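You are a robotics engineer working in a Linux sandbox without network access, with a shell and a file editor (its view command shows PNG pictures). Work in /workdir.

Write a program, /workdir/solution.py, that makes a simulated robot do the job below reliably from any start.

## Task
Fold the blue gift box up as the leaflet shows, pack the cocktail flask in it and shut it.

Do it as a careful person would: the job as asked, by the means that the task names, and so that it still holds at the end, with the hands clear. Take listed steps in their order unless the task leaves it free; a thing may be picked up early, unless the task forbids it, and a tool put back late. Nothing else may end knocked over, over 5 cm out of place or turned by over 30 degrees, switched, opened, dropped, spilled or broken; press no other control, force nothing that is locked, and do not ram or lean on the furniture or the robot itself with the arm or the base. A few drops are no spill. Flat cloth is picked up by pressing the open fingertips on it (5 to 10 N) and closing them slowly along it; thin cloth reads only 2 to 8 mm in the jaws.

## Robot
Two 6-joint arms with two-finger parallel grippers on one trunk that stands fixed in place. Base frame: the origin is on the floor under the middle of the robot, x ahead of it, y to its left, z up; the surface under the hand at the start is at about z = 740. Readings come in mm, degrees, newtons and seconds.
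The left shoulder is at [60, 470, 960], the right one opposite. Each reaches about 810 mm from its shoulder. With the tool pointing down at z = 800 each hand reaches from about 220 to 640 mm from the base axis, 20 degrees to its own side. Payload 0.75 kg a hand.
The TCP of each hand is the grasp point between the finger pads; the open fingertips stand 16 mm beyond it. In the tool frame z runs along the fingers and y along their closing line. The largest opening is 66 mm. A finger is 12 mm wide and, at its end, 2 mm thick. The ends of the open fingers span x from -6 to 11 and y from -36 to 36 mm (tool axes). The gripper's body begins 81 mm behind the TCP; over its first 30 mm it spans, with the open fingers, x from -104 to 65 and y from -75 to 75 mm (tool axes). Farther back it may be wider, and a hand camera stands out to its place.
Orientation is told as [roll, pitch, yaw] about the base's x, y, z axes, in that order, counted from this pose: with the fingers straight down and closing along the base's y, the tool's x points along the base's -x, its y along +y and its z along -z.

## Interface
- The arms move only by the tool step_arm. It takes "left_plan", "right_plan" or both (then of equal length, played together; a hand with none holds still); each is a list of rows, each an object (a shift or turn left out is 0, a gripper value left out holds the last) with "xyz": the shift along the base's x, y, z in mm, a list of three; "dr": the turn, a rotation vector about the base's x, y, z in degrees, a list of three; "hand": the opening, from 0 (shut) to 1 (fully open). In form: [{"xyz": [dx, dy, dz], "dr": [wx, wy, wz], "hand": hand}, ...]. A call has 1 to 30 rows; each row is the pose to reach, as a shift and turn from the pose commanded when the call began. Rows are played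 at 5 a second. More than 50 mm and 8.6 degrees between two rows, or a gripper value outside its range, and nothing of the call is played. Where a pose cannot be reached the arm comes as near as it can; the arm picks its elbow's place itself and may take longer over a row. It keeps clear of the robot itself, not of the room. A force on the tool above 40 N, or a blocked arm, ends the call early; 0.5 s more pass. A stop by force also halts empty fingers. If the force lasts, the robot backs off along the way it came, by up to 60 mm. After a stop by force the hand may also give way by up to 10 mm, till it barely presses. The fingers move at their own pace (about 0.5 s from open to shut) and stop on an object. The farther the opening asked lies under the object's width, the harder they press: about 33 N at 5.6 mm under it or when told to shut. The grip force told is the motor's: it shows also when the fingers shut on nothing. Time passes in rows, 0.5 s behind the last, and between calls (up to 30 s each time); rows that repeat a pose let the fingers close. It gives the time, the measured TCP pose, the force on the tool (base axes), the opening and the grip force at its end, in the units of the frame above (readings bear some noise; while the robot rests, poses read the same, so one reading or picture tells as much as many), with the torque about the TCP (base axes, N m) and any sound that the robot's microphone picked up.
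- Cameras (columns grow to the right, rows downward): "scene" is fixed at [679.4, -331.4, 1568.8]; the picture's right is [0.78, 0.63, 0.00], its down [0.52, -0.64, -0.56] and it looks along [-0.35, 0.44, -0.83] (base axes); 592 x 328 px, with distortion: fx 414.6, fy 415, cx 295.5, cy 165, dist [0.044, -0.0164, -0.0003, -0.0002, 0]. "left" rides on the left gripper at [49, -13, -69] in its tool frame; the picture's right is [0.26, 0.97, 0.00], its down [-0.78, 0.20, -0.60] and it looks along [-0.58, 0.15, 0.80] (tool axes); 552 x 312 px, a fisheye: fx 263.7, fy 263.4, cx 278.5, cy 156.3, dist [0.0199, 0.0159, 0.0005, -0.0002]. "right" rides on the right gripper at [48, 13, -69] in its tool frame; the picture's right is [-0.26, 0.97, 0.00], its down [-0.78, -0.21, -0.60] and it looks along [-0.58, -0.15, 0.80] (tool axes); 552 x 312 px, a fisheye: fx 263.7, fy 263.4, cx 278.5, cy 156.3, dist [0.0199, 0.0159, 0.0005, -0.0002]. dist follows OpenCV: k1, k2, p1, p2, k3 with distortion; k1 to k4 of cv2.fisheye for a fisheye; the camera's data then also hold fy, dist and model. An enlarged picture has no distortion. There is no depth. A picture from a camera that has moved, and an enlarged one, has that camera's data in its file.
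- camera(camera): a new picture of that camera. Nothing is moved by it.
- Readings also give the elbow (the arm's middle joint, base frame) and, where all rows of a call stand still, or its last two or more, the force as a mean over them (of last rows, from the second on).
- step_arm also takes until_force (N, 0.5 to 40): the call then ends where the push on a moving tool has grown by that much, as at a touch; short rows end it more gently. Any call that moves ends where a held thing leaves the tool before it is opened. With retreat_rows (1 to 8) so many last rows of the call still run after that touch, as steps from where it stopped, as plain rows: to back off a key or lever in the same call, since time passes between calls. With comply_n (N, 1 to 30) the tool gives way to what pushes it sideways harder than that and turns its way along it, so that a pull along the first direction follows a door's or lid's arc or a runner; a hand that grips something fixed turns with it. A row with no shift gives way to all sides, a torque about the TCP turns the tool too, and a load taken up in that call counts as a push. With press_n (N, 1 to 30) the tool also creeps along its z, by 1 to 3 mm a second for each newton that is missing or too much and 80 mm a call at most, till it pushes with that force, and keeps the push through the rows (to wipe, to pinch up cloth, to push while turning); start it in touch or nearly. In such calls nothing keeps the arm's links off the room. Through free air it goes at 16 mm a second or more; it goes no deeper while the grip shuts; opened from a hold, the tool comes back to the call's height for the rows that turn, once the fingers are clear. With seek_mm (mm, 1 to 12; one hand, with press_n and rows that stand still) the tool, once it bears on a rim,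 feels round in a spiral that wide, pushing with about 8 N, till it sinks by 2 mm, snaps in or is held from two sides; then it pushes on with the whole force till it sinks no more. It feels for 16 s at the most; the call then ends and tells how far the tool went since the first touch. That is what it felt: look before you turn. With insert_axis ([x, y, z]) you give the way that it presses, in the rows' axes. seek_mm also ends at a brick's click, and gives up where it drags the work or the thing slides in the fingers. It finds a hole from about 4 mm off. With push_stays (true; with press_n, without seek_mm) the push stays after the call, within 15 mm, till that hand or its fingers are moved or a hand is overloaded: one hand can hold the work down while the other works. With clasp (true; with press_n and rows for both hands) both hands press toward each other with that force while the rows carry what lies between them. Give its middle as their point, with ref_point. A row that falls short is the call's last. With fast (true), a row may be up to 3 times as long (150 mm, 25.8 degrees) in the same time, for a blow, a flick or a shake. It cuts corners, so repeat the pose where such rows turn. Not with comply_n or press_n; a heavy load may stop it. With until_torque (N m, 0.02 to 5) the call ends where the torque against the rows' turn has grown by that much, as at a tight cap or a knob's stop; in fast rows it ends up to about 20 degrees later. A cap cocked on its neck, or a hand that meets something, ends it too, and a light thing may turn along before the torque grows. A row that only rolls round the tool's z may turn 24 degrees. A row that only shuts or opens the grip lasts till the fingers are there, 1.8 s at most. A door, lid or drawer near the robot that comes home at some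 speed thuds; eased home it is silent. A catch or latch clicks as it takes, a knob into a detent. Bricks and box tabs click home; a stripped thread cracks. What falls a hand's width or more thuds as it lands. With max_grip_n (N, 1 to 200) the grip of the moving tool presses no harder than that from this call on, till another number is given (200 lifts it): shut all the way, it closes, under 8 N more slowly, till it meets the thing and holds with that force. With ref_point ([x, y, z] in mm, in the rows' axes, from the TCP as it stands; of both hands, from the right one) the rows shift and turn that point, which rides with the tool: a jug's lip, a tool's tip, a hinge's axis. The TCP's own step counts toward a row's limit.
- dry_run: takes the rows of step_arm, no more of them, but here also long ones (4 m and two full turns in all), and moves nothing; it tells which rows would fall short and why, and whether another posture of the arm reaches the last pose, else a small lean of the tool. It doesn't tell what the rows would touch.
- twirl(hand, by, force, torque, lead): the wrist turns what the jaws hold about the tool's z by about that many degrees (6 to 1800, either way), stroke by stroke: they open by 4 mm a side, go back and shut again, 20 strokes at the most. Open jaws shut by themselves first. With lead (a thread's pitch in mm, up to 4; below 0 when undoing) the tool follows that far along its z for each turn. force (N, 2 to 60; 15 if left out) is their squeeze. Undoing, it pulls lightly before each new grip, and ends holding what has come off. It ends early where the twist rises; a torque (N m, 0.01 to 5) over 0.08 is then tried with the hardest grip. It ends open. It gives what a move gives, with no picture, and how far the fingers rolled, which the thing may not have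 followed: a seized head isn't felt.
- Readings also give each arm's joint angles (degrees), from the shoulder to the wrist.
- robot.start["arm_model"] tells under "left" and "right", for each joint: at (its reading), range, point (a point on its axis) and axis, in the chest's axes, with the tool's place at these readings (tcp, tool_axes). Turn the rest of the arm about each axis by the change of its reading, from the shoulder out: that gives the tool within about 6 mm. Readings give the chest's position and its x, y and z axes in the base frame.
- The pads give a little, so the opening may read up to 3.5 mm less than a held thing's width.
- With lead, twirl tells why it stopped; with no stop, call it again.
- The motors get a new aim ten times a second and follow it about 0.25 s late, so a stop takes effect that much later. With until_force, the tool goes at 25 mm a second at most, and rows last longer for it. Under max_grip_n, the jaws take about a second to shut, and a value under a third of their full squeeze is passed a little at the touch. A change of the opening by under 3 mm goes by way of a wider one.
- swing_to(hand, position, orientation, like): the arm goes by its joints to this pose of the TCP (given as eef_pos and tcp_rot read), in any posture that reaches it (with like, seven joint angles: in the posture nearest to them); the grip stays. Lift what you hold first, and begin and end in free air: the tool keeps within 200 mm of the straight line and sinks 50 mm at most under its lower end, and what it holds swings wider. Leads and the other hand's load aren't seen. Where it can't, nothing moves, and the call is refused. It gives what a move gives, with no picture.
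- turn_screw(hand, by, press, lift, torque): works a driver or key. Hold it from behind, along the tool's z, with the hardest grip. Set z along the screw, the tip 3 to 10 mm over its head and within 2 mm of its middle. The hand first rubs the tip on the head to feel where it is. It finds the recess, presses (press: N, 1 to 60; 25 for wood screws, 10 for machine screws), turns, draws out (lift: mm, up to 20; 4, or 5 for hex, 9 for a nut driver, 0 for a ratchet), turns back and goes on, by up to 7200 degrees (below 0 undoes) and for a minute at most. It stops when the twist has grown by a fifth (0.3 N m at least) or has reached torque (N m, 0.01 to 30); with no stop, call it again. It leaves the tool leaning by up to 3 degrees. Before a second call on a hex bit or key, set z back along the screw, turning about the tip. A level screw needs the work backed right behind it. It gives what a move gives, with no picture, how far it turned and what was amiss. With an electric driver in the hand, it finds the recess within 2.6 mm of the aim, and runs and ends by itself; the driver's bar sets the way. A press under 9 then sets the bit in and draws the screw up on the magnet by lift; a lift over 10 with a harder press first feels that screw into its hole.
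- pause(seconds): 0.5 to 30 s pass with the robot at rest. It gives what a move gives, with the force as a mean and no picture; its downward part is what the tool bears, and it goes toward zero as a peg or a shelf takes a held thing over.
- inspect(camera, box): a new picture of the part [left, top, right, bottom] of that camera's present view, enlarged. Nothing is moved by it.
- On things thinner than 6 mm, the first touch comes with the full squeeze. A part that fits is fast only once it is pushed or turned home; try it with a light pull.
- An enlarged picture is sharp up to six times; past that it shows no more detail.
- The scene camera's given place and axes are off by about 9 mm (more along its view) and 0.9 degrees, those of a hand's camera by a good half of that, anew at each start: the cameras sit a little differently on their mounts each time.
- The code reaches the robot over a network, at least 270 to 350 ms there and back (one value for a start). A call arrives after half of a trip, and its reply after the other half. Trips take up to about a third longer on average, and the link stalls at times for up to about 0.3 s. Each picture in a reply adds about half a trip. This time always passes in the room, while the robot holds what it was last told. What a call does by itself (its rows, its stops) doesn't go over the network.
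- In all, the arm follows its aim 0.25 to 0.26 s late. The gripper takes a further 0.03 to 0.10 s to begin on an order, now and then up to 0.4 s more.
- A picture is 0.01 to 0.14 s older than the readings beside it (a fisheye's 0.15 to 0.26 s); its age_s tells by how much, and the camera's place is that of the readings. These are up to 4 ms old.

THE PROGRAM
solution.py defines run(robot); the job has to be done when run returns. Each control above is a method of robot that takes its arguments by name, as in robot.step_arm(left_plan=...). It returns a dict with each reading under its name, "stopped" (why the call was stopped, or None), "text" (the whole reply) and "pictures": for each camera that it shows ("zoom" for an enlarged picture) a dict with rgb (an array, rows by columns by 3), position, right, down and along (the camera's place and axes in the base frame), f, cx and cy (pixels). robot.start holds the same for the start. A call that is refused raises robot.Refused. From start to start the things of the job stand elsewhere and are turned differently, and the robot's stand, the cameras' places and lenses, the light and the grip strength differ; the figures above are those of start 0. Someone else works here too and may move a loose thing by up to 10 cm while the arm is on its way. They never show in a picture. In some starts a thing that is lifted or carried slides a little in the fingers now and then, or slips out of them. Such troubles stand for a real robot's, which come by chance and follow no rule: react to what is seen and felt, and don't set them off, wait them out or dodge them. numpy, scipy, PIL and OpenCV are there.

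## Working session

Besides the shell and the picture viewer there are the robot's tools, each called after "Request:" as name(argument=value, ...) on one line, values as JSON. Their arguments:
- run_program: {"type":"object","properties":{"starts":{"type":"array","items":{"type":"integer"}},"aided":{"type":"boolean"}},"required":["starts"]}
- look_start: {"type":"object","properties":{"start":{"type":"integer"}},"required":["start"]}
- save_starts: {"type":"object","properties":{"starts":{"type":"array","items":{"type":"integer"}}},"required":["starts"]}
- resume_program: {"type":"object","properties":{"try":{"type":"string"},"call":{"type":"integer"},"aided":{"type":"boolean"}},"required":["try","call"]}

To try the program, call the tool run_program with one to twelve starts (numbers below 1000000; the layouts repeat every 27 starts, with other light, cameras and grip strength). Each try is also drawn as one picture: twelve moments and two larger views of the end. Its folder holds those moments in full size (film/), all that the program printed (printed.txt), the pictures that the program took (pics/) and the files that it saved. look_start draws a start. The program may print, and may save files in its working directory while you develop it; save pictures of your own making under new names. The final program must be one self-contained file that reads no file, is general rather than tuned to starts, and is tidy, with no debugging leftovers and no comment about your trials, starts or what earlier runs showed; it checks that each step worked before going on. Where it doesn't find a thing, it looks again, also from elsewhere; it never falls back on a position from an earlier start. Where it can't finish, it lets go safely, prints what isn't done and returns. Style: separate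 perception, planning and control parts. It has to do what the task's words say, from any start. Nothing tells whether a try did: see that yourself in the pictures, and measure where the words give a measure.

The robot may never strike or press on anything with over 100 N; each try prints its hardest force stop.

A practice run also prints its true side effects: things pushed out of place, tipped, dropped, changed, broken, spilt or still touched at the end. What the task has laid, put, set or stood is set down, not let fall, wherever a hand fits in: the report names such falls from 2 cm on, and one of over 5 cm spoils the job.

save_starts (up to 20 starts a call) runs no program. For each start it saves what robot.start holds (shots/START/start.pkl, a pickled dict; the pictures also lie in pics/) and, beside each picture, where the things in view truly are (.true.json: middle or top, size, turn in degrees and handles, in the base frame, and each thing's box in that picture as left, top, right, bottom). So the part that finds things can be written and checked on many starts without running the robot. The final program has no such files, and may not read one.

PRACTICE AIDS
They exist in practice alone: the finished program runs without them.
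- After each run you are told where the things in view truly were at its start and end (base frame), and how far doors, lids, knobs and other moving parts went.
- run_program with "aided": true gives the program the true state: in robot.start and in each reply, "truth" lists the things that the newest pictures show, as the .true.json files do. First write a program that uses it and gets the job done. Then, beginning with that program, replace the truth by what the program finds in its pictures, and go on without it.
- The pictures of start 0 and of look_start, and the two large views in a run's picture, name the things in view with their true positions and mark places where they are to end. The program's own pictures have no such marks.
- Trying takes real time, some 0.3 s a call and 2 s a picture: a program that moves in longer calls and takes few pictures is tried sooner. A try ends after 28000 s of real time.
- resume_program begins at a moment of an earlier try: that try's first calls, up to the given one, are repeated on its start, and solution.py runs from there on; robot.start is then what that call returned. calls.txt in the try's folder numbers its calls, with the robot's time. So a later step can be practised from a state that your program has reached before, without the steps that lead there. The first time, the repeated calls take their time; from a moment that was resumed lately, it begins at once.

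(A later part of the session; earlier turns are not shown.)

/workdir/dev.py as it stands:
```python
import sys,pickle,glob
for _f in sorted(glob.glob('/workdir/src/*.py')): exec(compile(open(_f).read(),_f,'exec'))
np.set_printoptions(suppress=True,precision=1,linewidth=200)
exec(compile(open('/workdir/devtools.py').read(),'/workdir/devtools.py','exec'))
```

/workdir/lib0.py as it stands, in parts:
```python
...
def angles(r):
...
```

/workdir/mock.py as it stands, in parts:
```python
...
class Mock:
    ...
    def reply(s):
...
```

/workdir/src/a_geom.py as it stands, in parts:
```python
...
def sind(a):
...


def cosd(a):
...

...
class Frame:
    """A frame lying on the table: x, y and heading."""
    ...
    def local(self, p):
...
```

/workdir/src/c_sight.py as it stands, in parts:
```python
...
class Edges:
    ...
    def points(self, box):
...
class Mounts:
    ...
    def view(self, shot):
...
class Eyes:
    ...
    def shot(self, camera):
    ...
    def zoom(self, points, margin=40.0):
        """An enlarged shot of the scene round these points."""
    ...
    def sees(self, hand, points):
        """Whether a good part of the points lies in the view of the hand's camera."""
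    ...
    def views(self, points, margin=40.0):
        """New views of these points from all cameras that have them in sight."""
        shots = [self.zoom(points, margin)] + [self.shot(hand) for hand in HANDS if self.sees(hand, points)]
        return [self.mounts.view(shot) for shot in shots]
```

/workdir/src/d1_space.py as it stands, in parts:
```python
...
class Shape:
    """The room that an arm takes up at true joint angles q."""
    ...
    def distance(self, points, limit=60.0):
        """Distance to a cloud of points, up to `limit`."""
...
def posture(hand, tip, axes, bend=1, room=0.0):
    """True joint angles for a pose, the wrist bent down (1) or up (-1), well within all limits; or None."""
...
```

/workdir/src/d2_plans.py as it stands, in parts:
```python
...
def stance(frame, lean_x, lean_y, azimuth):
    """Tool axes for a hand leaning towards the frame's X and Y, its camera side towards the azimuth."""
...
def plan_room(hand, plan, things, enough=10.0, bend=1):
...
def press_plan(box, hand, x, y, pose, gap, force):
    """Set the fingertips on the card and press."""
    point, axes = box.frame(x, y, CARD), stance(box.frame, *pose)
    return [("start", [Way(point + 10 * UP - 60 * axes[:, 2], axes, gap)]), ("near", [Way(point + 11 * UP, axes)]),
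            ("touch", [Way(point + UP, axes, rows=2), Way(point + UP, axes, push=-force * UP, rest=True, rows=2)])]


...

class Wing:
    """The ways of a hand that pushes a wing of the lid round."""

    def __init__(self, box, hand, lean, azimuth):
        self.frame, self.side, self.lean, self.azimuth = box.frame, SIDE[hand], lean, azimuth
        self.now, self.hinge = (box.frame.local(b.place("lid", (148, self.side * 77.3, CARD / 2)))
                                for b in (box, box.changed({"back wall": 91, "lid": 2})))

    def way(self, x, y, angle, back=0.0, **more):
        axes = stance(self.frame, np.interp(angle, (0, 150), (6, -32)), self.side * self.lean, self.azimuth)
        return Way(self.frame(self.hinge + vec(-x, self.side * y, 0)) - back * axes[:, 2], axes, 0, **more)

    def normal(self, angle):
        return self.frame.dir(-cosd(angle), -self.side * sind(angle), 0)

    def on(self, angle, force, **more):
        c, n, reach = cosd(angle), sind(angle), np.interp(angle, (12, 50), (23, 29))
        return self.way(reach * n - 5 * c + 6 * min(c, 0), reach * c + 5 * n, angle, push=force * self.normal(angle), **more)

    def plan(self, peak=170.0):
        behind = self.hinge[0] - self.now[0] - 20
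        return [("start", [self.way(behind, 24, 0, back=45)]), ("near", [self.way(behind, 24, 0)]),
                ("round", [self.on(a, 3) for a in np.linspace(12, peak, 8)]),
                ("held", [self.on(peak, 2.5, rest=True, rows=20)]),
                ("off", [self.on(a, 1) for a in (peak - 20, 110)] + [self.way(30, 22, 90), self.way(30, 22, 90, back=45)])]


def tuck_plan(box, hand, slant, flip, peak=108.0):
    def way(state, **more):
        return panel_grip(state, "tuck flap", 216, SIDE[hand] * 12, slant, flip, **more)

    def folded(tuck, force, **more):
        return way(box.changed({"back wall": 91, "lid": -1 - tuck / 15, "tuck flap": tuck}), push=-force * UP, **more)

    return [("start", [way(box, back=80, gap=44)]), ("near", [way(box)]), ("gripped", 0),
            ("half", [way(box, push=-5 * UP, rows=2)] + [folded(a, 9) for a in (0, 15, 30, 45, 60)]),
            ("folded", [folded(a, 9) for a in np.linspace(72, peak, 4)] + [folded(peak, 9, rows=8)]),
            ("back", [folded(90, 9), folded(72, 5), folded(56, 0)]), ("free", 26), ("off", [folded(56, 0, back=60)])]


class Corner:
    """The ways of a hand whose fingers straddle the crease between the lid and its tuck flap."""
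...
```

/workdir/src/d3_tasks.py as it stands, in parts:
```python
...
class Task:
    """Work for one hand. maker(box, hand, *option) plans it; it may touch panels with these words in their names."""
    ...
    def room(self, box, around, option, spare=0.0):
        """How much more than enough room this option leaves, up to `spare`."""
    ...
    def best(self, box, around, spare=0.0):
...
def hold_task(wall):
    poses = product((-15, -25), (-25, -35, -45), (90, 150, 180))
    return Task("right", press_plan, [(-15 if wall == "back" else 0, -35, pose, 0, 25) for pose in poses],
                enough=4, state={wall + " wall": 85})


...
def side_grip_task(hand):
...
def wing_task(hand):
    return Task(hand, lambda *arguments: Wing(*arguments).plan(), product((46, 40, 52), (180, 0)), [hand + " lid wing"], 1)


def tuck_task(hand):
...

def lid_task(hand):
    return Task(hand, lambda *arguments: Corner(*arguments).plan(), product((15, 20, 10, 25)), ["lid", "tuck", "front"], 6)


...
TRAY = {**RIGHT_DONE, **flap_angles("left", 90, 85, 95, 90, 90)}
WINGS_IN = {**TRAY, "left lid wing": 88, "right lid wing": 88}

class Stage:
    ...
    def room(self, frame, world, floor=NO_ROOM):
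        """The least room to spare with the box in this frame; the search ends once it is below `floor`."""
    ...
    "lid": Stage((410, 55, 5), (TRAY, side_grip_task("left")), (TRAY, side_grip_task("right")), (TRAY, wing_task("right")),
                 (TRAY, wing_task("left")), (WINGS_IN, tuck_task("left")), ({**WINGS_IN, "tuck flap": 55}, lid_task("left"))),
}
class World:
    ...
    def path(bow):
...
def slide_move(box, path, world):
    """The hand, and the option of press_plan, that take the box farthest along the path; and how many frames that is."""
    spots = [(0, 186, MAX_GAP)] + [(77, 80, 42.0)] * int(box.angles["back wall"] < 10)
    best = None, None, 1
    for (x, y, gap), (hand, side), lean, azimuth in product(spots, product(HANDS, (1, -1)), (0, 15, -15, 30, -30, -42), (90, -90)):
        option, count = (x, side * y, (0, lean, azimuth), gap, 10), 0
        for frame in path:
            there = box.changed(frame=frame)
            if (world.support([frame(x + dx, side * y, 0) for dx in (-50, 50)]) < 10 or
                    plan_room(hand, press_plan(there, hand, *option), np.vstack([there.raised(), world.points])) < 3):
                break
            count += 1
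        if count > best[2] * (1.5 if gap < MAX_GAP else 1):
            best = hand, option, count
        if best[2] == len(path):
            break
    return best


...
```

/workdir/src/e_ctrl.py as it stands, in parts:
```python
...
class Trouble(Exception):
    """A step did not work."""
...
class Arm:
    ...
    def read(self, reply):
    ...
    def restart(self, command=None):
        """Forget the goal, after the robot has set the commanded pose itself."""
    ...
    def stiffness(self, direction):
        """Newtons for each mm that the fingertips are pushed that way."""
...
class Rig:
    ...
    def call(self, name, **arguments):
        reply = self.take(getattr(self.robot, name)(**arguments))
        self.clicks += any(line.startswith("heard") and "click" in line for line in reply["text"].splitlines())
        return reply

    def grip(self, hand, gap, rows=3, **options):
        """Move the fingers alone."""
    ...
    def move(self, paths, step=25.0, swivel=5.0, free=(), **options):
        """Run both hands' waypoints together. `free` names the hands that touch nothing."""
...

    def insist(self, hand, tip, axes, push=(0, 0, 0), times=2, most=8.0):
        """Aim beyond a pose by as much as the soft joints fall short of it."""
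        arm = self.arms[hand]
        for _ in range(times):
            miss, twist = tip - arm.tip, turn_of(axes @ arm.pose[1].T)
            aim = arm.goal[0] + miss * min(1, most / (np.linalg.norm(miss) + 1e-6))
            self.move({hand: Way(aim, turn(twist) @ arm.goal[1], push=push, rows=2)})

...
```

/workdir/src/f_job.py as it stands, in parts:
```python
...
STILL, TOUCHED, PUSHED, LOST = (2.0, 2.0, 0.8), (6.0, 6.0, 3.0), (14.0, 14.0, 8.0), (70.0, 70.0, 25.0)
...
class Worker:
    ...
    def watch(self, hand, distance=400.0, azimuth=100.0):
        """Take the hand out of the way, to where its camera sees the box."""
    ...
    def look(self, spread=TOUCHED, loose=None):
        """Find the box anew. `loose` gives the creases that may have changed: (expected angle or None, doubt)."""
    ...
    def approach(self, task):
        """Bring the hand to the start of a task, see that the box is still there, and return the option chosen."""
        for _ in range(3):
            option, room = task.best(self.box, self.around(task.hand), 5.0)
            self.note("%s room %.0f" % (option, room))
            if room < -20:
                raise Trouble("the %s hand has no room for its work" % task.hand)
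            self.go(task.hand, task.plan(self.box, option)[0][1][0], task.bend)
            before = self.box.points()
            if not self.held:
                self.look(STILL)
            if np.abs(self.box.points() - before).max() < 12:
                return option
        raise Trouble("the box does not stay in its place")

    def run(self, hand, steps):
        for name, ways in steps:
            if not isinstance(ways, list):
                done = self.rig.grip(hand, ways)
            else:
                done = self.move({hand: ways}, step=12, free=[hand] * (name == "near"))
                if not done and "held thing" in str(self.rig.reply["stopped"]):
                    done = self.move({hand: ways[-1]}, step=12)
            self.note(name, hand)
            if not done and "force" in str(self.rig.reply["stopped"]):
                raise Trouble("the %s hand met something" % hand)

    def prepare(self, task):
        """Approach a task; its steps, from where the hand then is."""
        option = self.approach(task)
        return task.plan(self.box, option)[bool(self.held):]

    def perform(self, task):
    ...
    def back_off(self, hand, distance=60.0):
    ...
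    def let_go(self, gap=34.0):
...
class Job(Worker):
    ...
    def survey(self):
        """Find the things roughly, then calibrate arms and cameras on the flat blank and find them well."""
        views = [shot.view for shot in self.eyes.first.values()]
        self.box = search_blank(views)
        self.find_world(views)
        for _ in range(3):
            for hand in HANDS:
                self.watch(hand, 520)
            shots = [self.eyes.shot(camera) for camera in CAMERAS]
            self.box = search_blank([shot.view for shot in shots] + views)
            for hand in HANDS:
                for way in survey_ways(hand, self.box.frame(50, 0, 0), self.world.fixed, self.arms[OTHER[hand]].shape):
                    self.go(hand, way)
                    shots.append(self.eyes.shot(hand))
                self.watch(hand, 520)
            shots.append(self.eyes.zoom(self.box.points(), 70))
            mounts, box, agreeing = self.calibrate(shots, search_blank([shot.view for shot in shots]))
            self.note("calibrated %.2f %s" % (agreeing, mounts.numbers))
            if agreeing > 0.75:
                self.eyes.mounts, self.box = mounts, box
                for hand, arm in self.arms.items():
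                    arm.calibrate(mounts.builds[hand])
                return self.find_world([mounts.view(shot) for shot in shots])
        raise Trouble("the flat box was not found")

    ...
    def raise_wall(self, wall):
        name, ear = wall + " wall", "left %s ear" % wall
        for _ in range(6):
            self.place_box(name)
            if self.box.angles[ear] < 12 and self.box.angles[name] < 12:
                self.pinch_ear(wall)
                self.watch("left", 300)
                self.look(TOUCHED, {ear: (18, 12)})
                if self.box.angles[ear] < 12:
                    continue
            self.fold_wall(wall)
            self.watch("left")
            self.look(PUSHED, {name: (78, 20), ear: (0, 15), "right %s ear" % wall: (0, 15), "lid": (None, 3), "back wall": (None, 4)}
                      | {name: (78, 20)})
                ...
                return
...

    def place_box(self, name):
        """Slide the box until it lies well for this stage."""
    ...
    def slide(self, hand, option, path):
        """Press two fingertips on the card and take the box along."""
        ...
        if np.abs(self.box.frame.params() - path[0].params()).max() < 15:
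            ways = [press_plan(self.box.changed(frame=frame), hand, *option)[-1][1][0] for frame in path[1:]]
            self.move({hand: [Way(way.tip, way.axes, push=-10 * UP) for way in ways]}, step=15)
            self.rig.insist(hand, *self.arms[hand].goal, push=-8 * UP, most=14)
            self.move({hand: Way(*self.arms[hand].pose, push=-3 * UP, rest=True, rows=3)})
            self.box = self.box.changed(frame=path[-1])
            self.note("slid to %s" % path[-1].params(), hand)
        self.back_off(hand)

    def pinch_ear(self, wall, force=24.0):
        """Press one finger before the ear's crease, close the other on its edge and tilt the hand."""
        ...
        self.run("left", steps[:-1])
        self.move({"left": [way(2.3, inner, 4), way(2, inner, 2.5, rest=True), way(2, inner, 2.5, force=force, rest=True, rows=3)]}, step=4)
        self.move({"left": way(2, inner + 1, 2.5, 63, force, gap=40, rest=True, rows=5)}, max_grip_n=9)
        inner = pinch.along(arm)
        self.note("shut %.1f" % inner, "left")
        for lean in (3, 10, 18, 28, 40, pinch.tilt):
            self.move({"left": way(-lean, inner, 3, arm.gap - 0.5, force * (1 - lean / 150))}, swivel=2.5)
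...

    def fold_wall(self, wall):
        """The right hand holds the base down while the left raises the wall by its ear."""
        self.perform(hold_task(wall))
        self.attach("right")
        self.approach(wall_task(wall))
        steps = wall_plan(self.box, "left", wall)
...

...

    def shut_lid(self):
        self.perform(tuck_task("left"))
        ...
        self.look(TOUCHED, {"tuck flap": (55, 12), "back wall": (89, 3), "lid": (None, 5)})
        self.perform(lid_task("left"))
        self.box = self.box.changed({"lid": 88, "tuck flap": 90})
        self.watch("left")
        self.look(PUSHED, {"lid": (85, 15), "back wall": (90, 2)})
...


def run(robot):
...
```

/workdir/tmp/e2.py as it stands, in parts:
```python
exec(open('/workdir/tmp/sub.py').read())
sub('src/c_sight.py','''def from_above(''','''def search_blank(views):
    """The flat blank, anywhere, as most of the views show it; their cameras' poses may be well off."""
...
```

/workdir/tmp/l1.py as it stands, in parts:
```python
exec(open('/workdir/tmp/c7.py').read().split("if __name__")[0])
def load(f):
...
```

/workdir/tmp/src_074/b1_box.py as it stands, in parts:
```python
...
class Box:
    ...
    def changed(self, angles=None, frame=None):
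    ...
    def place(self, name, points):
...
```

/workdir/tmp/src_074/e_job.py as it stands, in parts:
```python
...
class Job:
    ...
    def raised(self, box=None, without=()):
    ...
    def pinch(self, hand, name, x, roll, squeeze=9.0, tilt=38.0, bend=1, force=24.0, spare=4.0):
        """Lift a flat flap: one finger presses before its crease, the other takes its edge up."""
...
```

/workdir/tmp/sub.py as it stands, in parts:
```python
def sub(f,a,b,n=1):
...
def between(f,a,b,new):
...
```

```bash
cd /workdir && cat tmp/sub.py; tail -32 runs/074_start4/log.txt | cut -c1-220; echo; sed -n '/== fold_wings/,$p' runs/074_start9/log.txt | cut -c1-170 | head -90
```

```text
def sub(f,a,b,n=1):
    f='/workdir/'+f;s=open(f).read();assert a in s,(f,a);open(f,'w').write(s.replace(a,b) if n==0 else s.replace(a,b,n))
def between(f,a,b,new):
    f='/workdir/'+f;s=open(f).read();i=s.index(a);k=s.index(b,i+1) if b else len(s);open(f,'w').write(s[:i]+new+s[k:])
225 start r [-13. -60.  65.] e[ 1.6 -0.3 -1.2] 0.3 F[-3. -7.  2.] g0.0 
226 near r [  3. -37.  14.] e[ 3.1 -1.5 -0.3] 0.4 F[ -4. -12.   2.] g0.0 
227 touch r [  4. -36.   5.] e[ 4.  -0.8  1.5] 1.5 F[ 7. 17. 26.] g0.0 bw=77 
227 ('front',) room 2  
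231 near l [-99. 117.  32.] e[0.6 0.4 0.2] 0.2 F[-4.  1.  5.] g45.1 
232 near l [-97. 114.  27.] e[-0.4  0.8 -1.8] 0.1 F[-4.  1.  5.] g45.1 
233 in l [-89. 104.  20.] e[0.3 0.7 0.4] 0.2 F[-9.  4. 12.] g44.8 
234 gripped l [-87.  99.  19.] e[0. 0. 0.] 0.0 F[-1. -1.  3.] g1.9 lfe=48 stopped in row 4 (right hand): the force on the tool passed its limit at 40 N (the readings are from after the stop); the commanded pose is now th
Traceback (most recent call last):
  File "/workdir/devtools.py", line 95, in attempt
    try: f();r='DONE'
         ~^^
  File "solution.py", line 3, in <lambda>
    attempt(lambda:Job(robot).do())
                   ~~~~~~~~~~~~~^^
  File "/workdir/src/f_job.py", line 129, in do
    self.raise_wall(wall)
    ~~~~~~~~~~~~~~~^^^^^^
  File "/workdir/devtools.py", line 85, in g
    say('== %s call %d t=%.0f'%(tag,j.rig.ncalls,j.rig.t));TRUE.stage=tag;return f(j,*a)
                                                                                 ~^^^^^^
  File "/workdir/src/f_job.py", line 291, in raise_wall
    self.fold_wall(wall)
    ~~~~~~~~~~~~~~^^^^^^
  File "/workdir/src/f_job.py", line 352, in fold_wall
    self.run("left", steps[1:5])
    ~~~~~~~~^^^^^^^^^^^^^^^^^^^^
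  File "/workdir/src/f_job.py", line 74, in run
    raise Trouble("the %s hand met something" % hand)
<run_path>.Trouble: the left hand met something

END Trouble: the left hand met something

== fold_wings call 404 t=781
404 (-19, 180) room 5  
408 LOOK slr [-0.9 -0.3 -0.7]  0.2s  
409 start l [-33.  84.  90.] e[ 0.3 -0.6 -0.9] 0.3 F[-3.  7.  0.] g30.0 
410 near l [-13.  85.  30.] e[-0.9 -0.1  0.9] 0.3 F[-4.  6.  3.] g30.0 
411 gripped l [-12.  85.  30.] e[ 0.4 -0.9  0.7] 0.3 F[-4.  7.  2.] g8.4 y=51 
414 carried l [-12.  85.  30.] e[0.5 1.2 0.1] 0.7 F[ 0.  4. 19.] g8.4 x=410 y=55 
417 LOOK slr [ 3.1 -1.3 -0.9] bw+3 l-0 0.2s  
417 (52, 180) room 5  
419 near r [  81. -101.   97.] e[-1.9  0.2 -0.4] 0.3 F[-11.  -5.   3.] g0.0 
420 wing r [  58. -105.   96.] e[ 5.1 -5.4 -2. ] 0.6 F[14.  5. -4.] g0.0 lwt=83 rlw=13 x=408 
421 wing r [  43. -102.   96.] e[-0.  -1.2 -1.7] 0.5 F[12.  3. -5.] g0.0 rlw=41 
422 wing r [ 29. -93.  97.] e[-2.8  2.9 -1.4] 0.7 F[11.  3. -5.] g0.0 rlw=66 
423 wing r [ 27. -86.  97.] e[ 1.5  0.1 -0.6] 0.4 F[11.  3. -5.] g0.0 rlw=79 
424 wing r [ 26. -76.  98.] e[ 2.1 -0.4  0. ] 0.3 F[ 9.  4. -6.] g0.0 l=2 rlw=96 
425 wing r [ 31. -66.  98.] e[ 3.5 -2.4  0. ] 0.5 F[-6. -9.  4.] g0.0 l=-1 rlw=117 
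426 wing r [ 40. -58.  99.] e[ 5.5 -2.3  0.7] 0.6 F[-6. -5.  4.] g0.0 l=-3 rlw=141 
427 wing r [ 48. -54.  97.] e[ 3.6 -3.9 -1.1] 0.5 F[-8. -6.  4.] g0.0 lwt=85 l=-5 rlw=157 x=410 
428 held r [ 47. -54.  97.] e[ 4.2 -3.8 -1. ] 0.7 F[-1. -0.  0.] g0.0 liw=95 rlw=152 
429 off r [   9. -134.  124.] e[ 0.7  0.1 -1.6] 0.3 F[ 8.  5. -6.] g0.0 rlw=88 
433 LOOK slr [ 2.4 -1.7 -0.5] bw+3 l-1 rlw-2 0.2s  l=0 
440 LOOK slr [ 0.5 -1.2  0.3]  0.2s  
440 (-19, 180) room 5  
444 LOOK slr [-0.8 -0.4  0.7]  0.2s  
445 start r [-31. -86.  89.] e[ 1.8 -0.8 -1.3] 0.4 F[ -6. -10.   0.] g30.0 
446 near r [-12. -86.  28.] e[-0.1 -1.2 -0.5] 0.4 F[ -6. -10.   4.] g30.0 
447 gripped r [-12. -85.  29.] e[ 0.4 -0.8 -0.4] 0.4 F[-7. -8.  3.] g8.4 
450 carried r [-12. -86.  28.] e[-0.2 -0.7 -0.5] 1.1 F[ 1. -1. 22.] g8.4 
453 LOOK slr [ 3.8 -0.3  0.5] bw+0 l+3 0.2s  
453 (46, 180) room 5  
455 near l [81. 99. 98.] e[-1.3 -2.2 -0.1] 0.3 F[-6.  3.  2.] g0.0 llw=0 
456 wing l [ 58. 103.  98.] e[ 3.5  4.4 -0.4] 0.9 F[10. -2. -5.] g0.0 llw=20 x=406 h=7 
457 wing l [ 42. 100.  97.] e[-2.   0.4 -0.6] 0.8 F[ 9. -2. -5.] g0.0 llw=47 
458 wing l [31. 95. 98.] e[-2.2 -1.1 -0. ] 0.7 F[ 8. -2.  0.] g0.0 llw=64 
459 wing l [27. 86. 99.] e[ 0.6 -0.5  0.8] 0.5 F[ 6. -3. -5.] g0.0 llw=78 
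460 wing l [26. 75. 99.] e[1.2 0.3 1.5] 0.5 F[ 6. -2.  1.] g0.0 l=2 llw=93 
461 wing l [ 31.  63. 100.] e[ 1.9 -0.6  1.6] 0.7 F[-6.  5.  5.] g0.0 l=-1 llw=115 
462 wing l [39. 54. 99.] e[ 2.2 -0.1  1.3] 0.4 F[-5.  6.  3.] g0.0 l=-3 llw=133 
463 wing l [47. 49. 99.] e[0.7 0.4 0.7] 0.7 F[-7.  6.  3.] g0.0 l=-5 llw=148 x=408 
464 held l [ 48.  49. 100.] e[3.6 0.5 1.8] 0.8 F[ 1. -3.  0.] g0.0 
465 off l [ 10. 130. 129.] e[-0.4 -0.1  0.4] 0.4 F[ 5. -5. -5.] g0.0 l=0 llw=86 h=5 
469 LOOK slr [ 1.9 -0.3 -0. ] bw+2 l+0 llw+6 0.2s  
476 LOOK slr [ 1.   2.6 -1.3]  0.1s  riw=88 
== shut_lid call 476 t=885
476 (18, -1) room 2  
480 LOOK slr [ 1.1  0.7 -0.2]  0.2s  
481 start l [ 79.  36. 240.] e[ 0.1 -0.7 -0.8] 0.3 F[-12.  10.  -4.] g44.0 
482 near l [ 68.  11. 164.] e[-0.8 -1.1 -0.8] 0.4 F[-1. -1.  3.] g44.0 
483 gripped l [ 70.  11. 163.] e[ 0.6 -1.4 -2.3] 0.2 F[ 6. -4.  6.] g2.0 
484 half l [ 43.  12. 156.] e[-1.8 -0.1 -3.1] 1.0 F[-0.  0. 15.] g2.0 l=8 tf=53 
485 folded l [ 48.  12. 145.] e[ 0.5 -0.5 -3.5] 0.8 F[-2.  2. 14.] g2.0 l=4 tf=104 x=410 
486 back l [ 49.  11. 158.] e[ 1.4 -0.6 -2.3] 0.8 F[ 0. -1. -7.] g2.0 l=2 tf=55 x=406 
487 free l [ 49.  11. 159.] e[ 1.7 -0.9 -1.3] 0.3 F[ 2. -2. -5.] g25.8 
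488 off l [  1.  28. 195.] e[-1.2 -1.9 -0.4] 0.9 F[ 5. -9. -4.] g25.8 
492 LOOK slr [ 2.8 -0.7 -0.3] bw+8 l-9 tf-3 0.2s  
492 (20,) room 5  
496 LOOK slr [ 0.7 -0.1  0. ]  0.2s  
497 start l [ 68.  14. 212.] e[-0.7 -1.2 -1.9] 0.3 F[-13.  10.  -4.] g47.9 
498 near l [ 61.   1. 177.] e[ 1.9 -1.  -0.6] 0.2 F[ 0. -0.  3.] g47.9 
499 down l [ 18.   3. 137.] e[ 1.6  2.9 -4.1] 0.6 F[  9. -10.   1.] g47.9 bw=91 l=11 tf=90 
500 down l [  7.   2. 116.] e[ 1.1  1.9 -4.5] 0.4 F[ 7. -6.  1.] g49.6 l=20 tf=105 
501 leaning l [ -0.   2. 106.] e[4.8 1.2 0.2] 0.3 F[ 5. -6.  0.] g51.0 l=25 tf=108 x=401 
502 leaning l [ 2.  1. 89.] e[7.1 1.2 2.5] 0.6 F[ 5. -6.  3.] g48.2 l=29 x=388 
504 entering l [13.  1. 74.] e[ 2.1  2.4 -0.8] 0.9 F[ 6. -9. -2.] g47.6 l=26 tf=65 x=368 y=53 
505 entered l [14.  1. 65.] e[4.2 2.1 1.3] 1.3 F[ 2. -0.  7.] g48.2 l=34 tf=72 
506 loose l [26.  1. 69.] e[ 2.   1.  -0.2] 0.9 F[-4.  5. 10.] g48.2 l=8 tf=84 x=348 h=2 
508 shut l [31. -2. 75.] e[ 9.5 -2.2 14.3] 2.4 F[ 5. -3. 30.] g47.3 l=-4 tf=89 
509 held l [31. -2. 75.] e[ 8.8 -2.1 14. ] 2.3 F[ 5. -3. 22.] g47.3 
510 off l [ 39.  15. 125.] e[-2.9  1.3 -3.3] 0.7 F[ 1. -1. -6.] g47.0 l=0 tf=50 x=339 y=61 h=4 t=2 
515 LOOK slr [ 1.4 -1.  -0.6] bw+3 l+76 tf+40 1.3s  l=4 x=337 t=0 
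Traceback (most recent call last):
  File "/workdir/devtools.py", line 95, in attempt
    try: f();r='DONE'
         ~^^
  File "solution.py", line 3, in <lambda>
    attempt(lambda:Job(robot).do())
                   ~~~~~~~~~~~~~^^
  File "/workdir/src/f_job.py", line 135, in do
    self.shut_lid()
    ~~~~~~~~~~~~~^^
  File "/workdir/devtools.py", line 85, in g
    say('== %s call %d t=%.0f'%(tag,j.rig.ncalls,j.rig.t));TRUE.stage=tag;return f(j,*a)
                                                                                 ~^^^^^^
  File "/workdir/src/f_job.py", line 515, in shut_lid
    raise Trouble("the lid did not stay shut")
<run_path>.Trouble: the lid did not stay shut

END Trouble: the lid did not stay shut
```

```bash
cd /workdir && ls runs | tail -14; cat runs/073*/printed.txt | cut -c1-170 | head -40; sed -n '/== shut_lid/,$p' runs/074_start0/log.txt | cut -c1-170 | sed -n 10,26p; grep -h "stopped" runs/074_start4/calls.txt | cut -c1-600 | head -3
```

```text
068_start9
069_start9
070_start9
071_start9
072_start9
073_start9
074_start0
074_start10
074_start14
074_start16
074_start25
074_start4
074_start5
074_start9
rooms [-99.   8. -99.   4.]  bw=88 fw=83 lbe=89 lfe=89 liw=97 llw=89 low=90 lwt=82 rbe=89 rfe=89 riw=94 rlw=87 row=89 rwt=85 tf=54 box 413 55 741 h4 t0 
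near [ 53.2  -1.9 182.2] e[-1.2 -4.   4.4] 0.5 F[ 0. -1.  3.] g47.9 
down [ 15.5   1.5 139.3] e[-1.2  1.5 -2.1] 0.5 F[ 11. -12.   1.] g47.9 bw=91 l=12 tf=89 
down [  7.1   2.1 123. ] e[1.1 2.1 2.3] 0.3 F[ 7. -7.  4.] g46.2 bw=92 l=19 tf=102 
leaning [ -8.9   2.2 106.9] e[1.8 1.9 1.3] 0.1 F[ 6. -6. -0.] g39.5 l=36 tf=110 box 412 54 741 h4 t0 
leaning [-25.9   1.3  85.7] e[-1.   1.  -0.9] 0.1 F[ 3. -5.  0.] g50.7 l=53 rfe=90 rlw=88 tf=97 box 414 54 741 h4 t0 
entering [-31.4   2.4  71. ] e[-1.   2.2 -3.5] 0.4 F[ 1. -0.  4.] g47.9 l=65 tf=96 box 415 54 741 h4 t0 
entered [-31.8   2.5  67.1] e[1.7 1.8 3.7] 0.6 F[-1.  1. 12.] g49.3 l=67 tf=98 box 416 54 742 h4 t0 
loose [-36.9   2.8  67. ] e[ 1.5  3.1 -2. ] 0.8 F[-3.  4.  5.] g47.3 l=78 tf=96 box 415 54 741 h3 t0 
shut [-38.7   5.   56.7] e[ 0.7  5.4 -3.9] 1.2 F[-6.  5.  9.] g46.8 l=91 rlw=89 tf=88 box 415 55 741 h3 t0 
held [-38.8   5.1  56.8] e[ 0.5  5.5 -3.8] 1.2 F[-0.  0.  5.] g46.8 
off [-27.   25.1 128.5] e[ 1.2  1.3 -0.2] 0.2 F[ 1. -2. -5.] g47.0 
end  
524 free l [ 47.   9. 159.] e[-0.5 -0.6 -1.1] 0.5 F[ 1. -3. -7.] g25.8 l=1 
525 off l [  3.  27. 196.] e[ 0.2 -1.2  0.4] 0.4 F[ 4. -8. -4.] g25.8 
529 LOOK slr [ 2.7  0.5 -0.9] bw+3 l-3 tf-6 0.3s  
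529 (20,) room 5  
533 LOOK slr [ 1.2  1.  -0.5]  0.2s  
534 start l [ 68.  14. 214.] e[-1.7 -1.7 -0.4] 0.4 F[-15.  11.  -4.] g47.8 
535 near l [ 62.   1. 179.] e[ 1.1 -0.6  0.4] 0.1 F[ 2. -0.  3.] g47.8 
536 down l [ 20.   3. 139.] e[ 3.3  2.9 -2.7] 0.4 F[ 12. -10.   1.] g47.8 bw=90 l=11 tf=91 
537 down l [ 11.   2. 119.] e[ 3.9  1.9 -1.5] 0.3 F[10. -7.  4.] g45.2 bw=92 l=17 tf=110 
539 leaning l [ 16.   2. 109.] e[7.1 3.  3.1] 1.0 F[ 3. -1.  2.] g46.0 l=11 x=388 
540 leaning l [22.  3. 83.] e[ 2.3  2.4 -3.1] 0.8 F[ 7. -9. -2.] g47.4 tf=70 x=365 y=55 
541 entering l [21.  3. 73.] e[ 5.3  2.6 -1.7] 1.3 F[ 2. -2.  7.] g47.8 l=19 tf=80 
542 entered l [21.  3. 63.] e[ 7.6  2.5 -0.5] 1.7 F[3. 0. 8.] g48.0 l=27 tf=88 
543 loose l [25.  2. 70.] e[9.4 2.3 1.1] 1.7 F[-1.  5. 12.] g48.8 l=9 tf=84 x=357 h=2 
544 shut l [29. -0. 76.] e[14.8 -0.1 15.2] 3.4 F[-4.  8. 29.] g48.8 l=-1 
545 held l [29. -1. 76.] e[14.6 -0.3 15.2] 3.3 F[ 1.  2. 25.] g48.6 
547 off l [ 39.  14. 121.] e[-2.2 -1.4 -8. ] 0.5 F[ 1. -2. -5.] g47.2 l=1 tf=48 x=341 y=62 h=5 t=3 
```

```bash
cd /workdir && cat > tmp/e1.py <<'EOF'
import sys;sys.path.insert(0,'/workdir/tmp')
from sub import *
between('src/d2_plans.py','class Wing:','def tuck_plan','''class Wing:
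    """The ways of a hand that pushes a wing of the lid round with its front finger, then squeezes it against the lid."""

    WIDE, NARROW, SWEEP = 42.0, 26.0, (14, 36, 58, 78, 96, 112)

    def __init__(self, box, hand, lean, azimuth):
        self.frame, self.side = box.frame, SIDE[hand]
        self.now, self.hinge = (box.frame.local(b.place("lid", (152, self.side * 77.3, CARD / 2)))
                                for b in (box, box.changed({"back wall": 91, "lid": 2})))
        self.axes = stance(box.frame, 0, self.side * lean, azimuth)
        self.corner = 5.5 * box.frame.dir(0, -self.side * cosd(lean), sind(lean))

    def way(self, x, y, span=WIDE, back=0.0, **more):
        """The front fingertip's inner corner is x before the crease and y outward of it."""
        point = self.frame(self.hinge + vec(span / 2 - x, self.side * y, 0))
        return Way(point - self.corner - back * self.axes[:, 2], self.axes, **more)

    def normal(self, angle):
        return self.frame.dir(-cosd(angle), -self.side * sind(angle), 0)

    def on(self, angle, force):
        c, n = cosd(angle), sind(angle)
        return self.way(26 * n - np.interp(angle, (0, 90), (12, 1.5)) * c, 26 * c + 1.5 * n, push=force * self.normal(angle))

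    def plan(self):
        behind, middle = self.hinge[0] - self.now[0] - 28, self.on(self.SWEEP[-1], 0)
        x = (self.WIDE + self.NARROW) / 2 - self.WIDE / 2 + 3
        return [("start", [self.way(behind, 22, back=45, gap=self.WIDE)]), ("near", [self.way(behind, 22)]),
                ("round", [self.on(a, 3) for a in self.SWEEP]), ("narrow", self.NARROW),
                ("in", [self.way(x, -22, self.NARROW, push=3 * self.normal(90), rows=3)]), ("squeezed", 0),
                ("held", [Way(push=3 * self.normal(90), rows=12)]), ("free", self.WIDE),
                ("off", [self.way(24, 4), self.way(24, 22), self.way(24, 22, back=40)])]


def stop_plan(box, hand, *pose):
    """Set the shut fingertips on the table against the front wall, so that the box cannot slide."""
    def way(x, z, **more):
        return Way(box.frame(-58 - x, SIDE[hand] * 12, z), stance(box.frame, *pose), 0, **more)

    return [("start", [way(30, 75)]), ("near", [way(14, 11)]),
            ("touch", [way(0, 8, rows=2), way(0, 3, push=-12 * UP, rest=True, rows=2)])]


''')
sub('src/d2_plans.py','''        behind, middle = self.hinge[0] - self.now[0] - 28, self.on(self.SWEEP[-1], 0)
        x = (self.WIDE + self.NARROW) / 2 - self.WIDE / 2 + 3
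''','''        behind = self.hinge[0] - self.now[0] - 28
''')
sub('src/d2_plans.py','self.way(x, -22, self.NARROW','self.way(15, -22, self.NARROW')
sub('src/d2_plans.py','''("held", [Way(push=3 * self.normal(90), rows=12)])''','''("held", [self.way(15, -22, self.NARROW, push=3 * self.normal(90), rows=10)])''')
sub('src/d3_tasks.py','product((46, 40, 52), (180, 0)), [hand + " lid wing"], 1)','product((50, 58, 44, 66), (90, -90)), ["lid"], 4)')
sub('src/d3_tasks.py','def lid_task(hand):','''def stop_task():
    return Task("right", stop_plan, product((-28, -34), (-40, -48, -32), (180, 150, 0)), ["front wall"], 5)


def lid_task(hand):''')
sub('src/d3_tasks.py','(WINGS_IN, tuck_task("left")), ','(WINGS_IN, tuck_task("left")), (WINGS_IN, stop_task()),\n                 ')
sub('src/d3_tasks.py','"left lid wing": 88, "right lid wing": 88','"left lid wing": 94, "right lid wing": 94')
sub('src/d3_tasks.py','pose, 0, 25) for pose','pose, 0, 16) for pose')
sub('src/d3_tasks.py','(0, lean, azimuth), gap, 10), 0','(0, lean, azimuth), gap, 16), 0')
sub('src/d2_plans.py','''    point, axes = box.frame(x, y, CARD), stance(box.frame, *pose)
    return [("start", [Way(point + 10 * UP - 60 * axes[:, 2], axes, gap)]), ("near", [Way(point + 11 * UP, axes)]),
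            ("touch", [Way(point + UP, axes, rows=2), Way(point + UP, axes, push=-force * UP, rest=True, rows=2)])]''',
'''    axes = stance(box.frame, *pose)
    point = box.frame(x, y, CARD - 0.7 + 4.5 * np.hypot(*axes[:2, 2]))
    return [("start", [Way(point + 10 * UP - 60 * axes[:, 2], axes, gap)]), ("near", [Way(point + 11 * UP, axes)]),
            ("touch", [Way(point, axes, rows=2), Way(point, axes, push=-force * UP, rest=True, rows=2)])]''')
# control
sub('src/e_ctrl.py','''        self.clicks += any(''','''        for hand, arm in self.arms.items():
            if "(%s hand): the force" % hand in str(reply.get("stopped")):
                arm.restart()
        self.clicks += any(''')
sub('src/e_ctrl.py','    def insist(','''    def bear(self, hand, force):
        """Press down with this force on what the fingertips stand on."""
        arm = self.arms[hand]
        self.move({hand: Way(vec(*arm.goal[0][:2], arm.tip[2]), arm.goal[1], push=-force * UP, rest=True, rows=2)})

    def insist(''')
between('src/f_job.py','    def run(self, hand, steps):','    def prepare(self, task)','''    def run(self, hand, steps):
        for name, ways in steps:
            for _ in range(3):
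                if isinstance(ways, list):
                    done, ways = self.move({hand: ways}, step=12, free=[hand] * (name == "near")), ways[-1:]
                else:
                    done = self.rig.grip(hand, ways)
                self.note(name, hand)
                if "(%s hand): the force" % hand in str(self.rig.reply["stopped"]):
                    raise Trouble("the %s hand met something" % hand)
                if done or not self.rig.reply["stopped"]:
                    break

''')
sub('src/f_job.py','''            ways = [press_plan(self.box.changed(frame=frame), hand, *option)[-1][1][0] for frame in path[1:]]
            self.move({hand: [Way(way.tip, way.axes, push=-10 * UP) for way in ways]}, step=15)
            self.rig.insist(hand, *self.arms[hand].goal, push=-8 * UP, most=14)
''','''            ways = [press_plan(self.box.changed(frame=frame), hand, *option)[-1][1][0] for frame in path[1:]]
            height = self.arms[hand].tip[2]
            self.move({hand: [Way(vec(*way.tip[:2], height), way.axes, push=-14 * UP) for way in ways]}, step=15)
            self.note("dragged", hand)
            tip, axes = self.arms[hand].goal
            self.rig.insist(hand, vec(*tip[:2], self.arms[hand].tip[2]), axes, push=-12 * UP, most=14)
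''')
sub('src/f_job.py','''        for _ in range(6):
            self.place_box(name)
            if self.box.angles[ear] < 12 and self.box.angles[name] < 12:
                self.pinch_ear(wall)''','''        for slant in PINCH_SLANTS:
            self.place_box(name)
            if self.box.angles[ear] < 12 and self.box.angles[name] < 12:
                self.pinch_ear(wall, slant)''')
sub('src/f_job.py','ROCKS =','PINCH_SLANTS = (2.7, 3.3, 2.4, 3.8, 2.9, 2.0, 3.1)\nROCKS =')
sub('src/f_job.py','def pinch_ear(self, wall, force=24.0)','def pinch_ear(self, wall, slant, force=23.0)')
sub('src/f_job.py','''[way(2.3, inner, 4), way(2, inner, 2.5, rest=True), way(2, inner, 2.5, force=force, rest=True, rows=3)]}, step=4)
        self.move({"left": way(2, inner + 1,''','''[way(slant + 0.3, inner, 4), way(slant, inner, 2.5, rest=True),
                            way(slant, inner, 2.5, force=force, rest=True, rows=3)]}, step=4)
        self.note("down", "left")
        self.move({"left": way(slant, inner + 1,''')
sub('src/f_job.py','for lean in (3, 10, 18, 28, 40, pinch.tilt)','for lean in (3, 18, 28, 40, pinch.tilt)')
sub('src/f_job.py','''        self.perform(hold_task(wall))
''','''        self.perform(hold_task(wall))
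        self.rig.bear("right", 18)
''')
between('src/f_job.py','            for _ in range(3):\n                self.fold_wing(hand)','    def shut_lid','''            for _ in range(3):
                self.fold_wing(hand)
                self.box = self.box.changed({name: 94})
                self.watch(hand, 330, 140)
                self.look(TOUCHED, {name: (94, 12), "back wall": (86, 4), "lid": (None, 4)})
                if self.box.angles[name] > 84:
                    break
            else:
                raise Trouble("the %s did not stay in" % name)
            self.let_go(30)
            self.watch(OTHER[hand])
            self.look()

    def fold_wing(self, hand):
        """Push a wing of the lid round, harder where the hand falls behind, and squeeze it flat."""
        arm, force = self.arms[hand], 2.0
        option = self.approach(wing_task(hand))
        wing = Wing(self.box, hand, *option)
        steps = wing.plan()
        self.run(hand, steps[1:2])
        for angle in wing.SWEEP:
            way, normal = wing.on(angle, force), wing.normal(angle)
            self.run(hand, [("wing", [way])])
            force = np.clip(force + 0.8 * (way.tip - arm.tip) @ normal * arm.stiffness(normal), 2.0, 6.0)
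        self.run(hand, steps[3:])

''')
sub('src/f_job.py','''        self.perform(lid_task("left"))
        self.box = self.box.changed({"lid": 88, "tuck flap": 90})
''','''        self.perform(stop_task())
        self.perform(lid_task("left"))
        self.box = self.box.changed({"lid": 88, "tuck flap": 90})
        self.back_off("right")
        self.watch("right")
''')
sub('src/c_sight.py','''        return [self.mounts.view(shot) for shot in shots]

''' if False else '''        shots = [self.zoom(points, margin)] + [self.shot(hand) for hand in HANDS if self.sees(hand, points)]
''','''        shots = [self.zoom(points, margin)] + [self.shot(hand) for hand in HANDS if self.sees(hand, points)]
''')
EOF
python3 tmp/e1.py && cat > tmp/w1.py <<'EOF'
exec(open('/workdir/dev.py').read())
F=Frame(410,55,5);far=np.array([[2000,0,0.]])
for h in HANDS:
    t=wing_task(h);b=Box(F,TRAY)
    print(h,[(o,round(t.room(b,far,o,20))) for o in t.options])
t=stop_task();b=Box(F,{**WINGS_IN,'tuck flap':55})
print([(o,round(t.room(b,far,o,20))) for o in t.options])
o=t.best(b,far,5)[0];w=t.plan(b,o)[-1][1][-1];sh=Shape(R,posture(R,w.tip,w.axes),0)
t=lid_task(L);print([(o,round(t.room(b,sh.points,o,20))) for o in t.options])
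b=Box(F,TRAY)
for h in HANDS:
    t=side_grip_task(OTHER[h]);w=t.plan(b,t.best(b,far,5)[0])[1][1][0];sh=Shape(OTHER[h],posture(OTHER[h],w.tip,w.axes),8)
    t=wing_task(h);print(h,[(o,round(t.room(b,sh.points,o,20))) for o in t.options])
EOF
python3 tmp/w1.py
```

```text
left [((50, 90), 9), ((50, -90), 9), ((58, 90), 14), ((58, -90), 14), ((44, 90), 7), ((44, -90), 7), ((66, 90), 19), ((66, -90), 19)]
right [((50, 90), 9), ((50, -90), 9), ((58, 90), 12), ((58, -90), 12), ((44, 90), 7), ((44, -90), 7), ((66, 90), 10), ((66, -90), 10)]
[((-28, -40, 180), -104), ((-28, -40, 150), -104), ((-28, -40, 0), -104), ((-28, -48, 180), -9), ((-28, -48, 150), -5), ((-28, -48, 0), -28), ((-28, -32, 180), -104), ((-28, -32, 150), -104), ((-28, -32, 0), -104), ((-34, -40, 180), -104), ((-34, -40, 150), -104), ((-34, -40, 0), -104), ((-34, -48, 180), -104), ((-34, -48, 150), -104), ((-34, -48, 0), -104), ((-34, -32, 180), -3), ((-34, -32, 150), -104), ((-34, -32, 0), -44)]Traceback (most recent call last):
  File "/workdir/tmp/w1.py", line 8, in <module>
    o=t.best(b,far,5)[0];w=t.plan(b,o)[-1][1][-1];sh=Shape(R,posture(R,w.tip,w.axes),0)
                                                     ~~~~~^^^^^^^^^^^^^^^^^^^^^^^^^^^^^
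  File "/workdir/src/d1_space.py", line 53, in __init__
    elbow, wrist, self.tip, self.axes, _ = chain(hand, q)
                                           ~~~~~^^^^^^^^^
  File "/workdir/src/a_geom.py", line 96, in chain
    waist = rot_z(q[0])
                  ~^^^
TypeError: 'NoneType' object is not subscriptable
```

```bash
cd /workdir && cat > tmp/w2.py <<'EOF'
exec(open('/workdir/dev.py').read())
far=np.array([[2000,0,0.]])
for F in (Frame(410,55,5),Frame(400,40,-10)):
  b=Box(F,{**WINGS_IN,'tuck flap':55,'front wall':84});t=stop_task();res=[]
  for o in product((-4,-10,-16,-22,-28),(-20,-28,-36,-44,-52),range(0,360,30)):
    r=t.room(b,far,o,10)
    if r>0:
        w=t.plan(b,o)[-1][1][-1];q=posture(R,w.tip,w.axes);sh=Shape(R,q,0);l=lid_task(L)
        res.append((round(r),o,round(l.best(b,sh.points,20)[1]),round(sh.distance(b.points(['front wall'])),1),np.degrees(q[3:]).round()))
  for r in sorted(res,key=lambda r:-min(r[2],10)-r[0]-10*min(r[3],0.5))[:14]: print(r)
  print()
EOF
python3 tmp/w2.py
```

```text
(8, (-28, -20, 180), -16, -1.2, array([-38.,  22.,  97.]))
(8, (-28, -20, 150), -12, -3.0, array([-38.,  22., 126.]))
(6, (-28, -20, 60), -13, -3.0, array([ -38.,   22., -151.]))
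(6, (-28, -20, 270), -28, -2.0, array([-38.,  22.,  -2.]))
(8, (-28, -20, 210), -15, -4.2, array([-38.,  22.,  63.]))
(3, (-28, -20, 240), -25, -3.0, array([-38.,  22.,  29.]))
(2, (-4, -20, 90), -15, -4.2, array([ 15.,  40., 131.]))
(9, (-22, -20, 150), -16, -4.8, array([-19.,  23., 105.]))
(6, (-22, -20, 180), -13, -5.2, array([-19.,  23.,  77.]))
(9, (-10, -28, 120), -14, -5.7, array([25., 24., 87.]))
(1, (-22, -20, 90), -12, -5.2, array([-19.,  23., 160.]))
(9, (-22, -20, 240), -23, -4.9, array([-19.,  23.,  11.]))
(7, (-10, -28, 90), -12, -6.0, array([ 25.,  24., 119.]))
(10, (-16, -20, 120), -13, -6.2, array([ -3.,  27., 116.]))

(2, (-4, -20, 90), -105, -4.2, array([  6.,  35., 155.]))
(2, (-22, -20, 150), -105, -4.8, array([-32.,  31., 134.]))
(6, (-22, -20, 180), -105, -5.2, array([-32.,  31., 105.]))
(2, (-22, -28, 180), -105, -4.9, array([-42.,  19., 118.]))
(5, (-10, -28, 120), -105, -5.7, array([  1.,  19., 126.]))
(2, (-10, -28, 150), -105, -5.5, array([ 1., 19., 99.]))
(10, (-4, -20, 120), -105, -6.5, array([  6.,  35., 124.]))
(1, (-10, -28, 300), -105, -5.7, array([  1.,  19., -54.]))
(6, (-16, -20, 150), -105, -6.2, array([-19.,  30., 120.]))
(3, (-16, -28, 150), -105, -6.0, array([-21.,  17., 121.]))
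(7, (-4, -20, 300), -105, -6.5, array([  6.,  35., -56.]))
(5, (-4, -28, 120), -105, -6.3, array([ 17.,  22., 111.]))
(8, (-10, -20, 270), -105, -6.6, array([ -6.,  32., -15.]))
(4, (-16, -20, 300), -105, -6.2, array([-19.,  30., -33.]))
```

```bash
cd /workdir && cat > tmp/w2.py <<'EOF'
exec(open('/workdir/dev.py').read())
far=np.array([[2000,0,0.]])
def plan(box,y,pose):
    ax=stance(box.frame,*pose);f=lambda x,z:Way(box.frame(-58-x,y,z),ax,0)
    return [('s',[f(30,75)]),('n',[f(14,11)]),('t',[f(0,4)])]
for F in (Frame(410,55,5),):
  b=Box(F,{**WINGS_IN,'tuck flap':55,'front wall':84})
  for sl in (15,25,35):
    P=Corner(b,L,sl).plan();print('slant',sl,'own room',plan_room(L,P,b.raised(['lid','tuck','front']),20))
  for y in (-12,-35,-60):
   for bend in (1,-1):
    res=[]
    for o in product((-16,-24,-32,-40,-46),(0,-12,-24,-36,-44,-50),range(0,360,30)):
      p=plan(b,y,o);r=plan_room(R,p,b.raised(['front wall']),15,bend)
      if r>4:
        w=p[-1][1][-1];q=posture(R,w.tip,w.axes,bend);sh=Shape(R,q,0);d=sh.distance(b.points(['front wall']))
        if d>-2.5: res.append((round(r),o,[round(plan_room(L,Corner(b,L,sl).plan()[:k],sh.points,30)) for k in (6,20) for sl in (15,25)],round(d,1),np.degrees(q[3:]).round()))
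    print(y,bend,len(res))
    for r in sorted(res,key=lambda r:-min(max(r[2][2:]),15)-r[0])[:5]: print('   ',r)
EOF
python3 tmp/w2.py
```

```text
slant 15 own room -99.0
slant 25 own room 4.5332654360075155
slant 35 own room -99.0
-12 1 5
    (9, (-32, -24, 180), [-99, 1, -99, -10], -0.2, array([-58.,  18., 119.]))
    (7, (-32, -12, 180), [-99, 5, -99, -11], 0.6, array([-44.,  33., 101.]))
    (7, (-32, -24, 270), [-99, -4, -99, -12], -0.0, array([-58.,  18.,  16.]))
    (15, (-24, -12, 180), [-99, -5, -99, -22], -2.4, array([-26.,  35.,  82.]))
    (4, (-32, -12, 270), [-99, -4, -99, -13], 0.6, array([-44.,  33.,   4.]))
-12 -1 4
    (9, (-32, -24, 180), [-99, 1, -99, -10], -0.2, array([122., -18., -61.]))
    (4, (-32, -24, 90), [-99, 11, -99, -6], -0.0, array([122., -18.,  16.]))
    (7, (-32, -12, 180), [-99, 5, -99, -11], 0.6, array([136., -33., -79.]))
    (7, (-24, -12, 180), [-99, -5, -99, -22], -2.4, array([154., -35., -98.]))
-35 1 11
    (6, (-32, -24, 180), [-99, 2, -99, 1], -0.2, array([-67.,  15., 127.]))
    (5, (-32, -24, 210), [-99, 9, -99, 2], -1.6, array([-67.,  15.,  92.]))
    (6, (-32, -24, 60), [-99, 7, -99, 0], -1.2, array([ -67.,   15., -125.]))
    (11, (-24, -12, 180), [-99, -2, -99, -8], -2.1, array([-28.,  31.,  83.]))
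    (6, (-32, -24, 150), [-99, 8, -99, -3], -1.0, array([-67.,  15., 155.]))
-35 -1 11
    (6, (-32, -24, 180), [-99, 2, -99, 1], -0.2, array([113., -15., -53.]))
    (5, (-32, -24, 210), [-99, 9, -99, 2], -1.6, array([113., -15., -88.]))
    (6, (-32, -24, 60), [-99, 7, -99, 0], -1.2, array([113., -15.,  55.]))
    (6, (-32, -24, 90), [-99, 12, -99, -1], 0.1, array([113., -15.,  24.]))
    (6, (-32, -24, 150), [-99, 8, -99, -3], -1.0, array([113., -15., -25.]))
-60 1 2
    (4, (-32, 0, 180), [-99, 12, -99, -10], 0.6, array([-44.,  43.,  94.]))
    (5, (-32, 0, 270), [-99, -4, -99, -14], 0.6, array([-44.,  43.,   4.]))
-60 -1 2
    (4, (-32, 0, 180), [-99, 12, -99, -10], 0.6, array([136., -43., -86.]))
    (5, (-32, 0, 90), [-99, 12, -99, -14], 0.6, array([136., -43.,   4.]))
```

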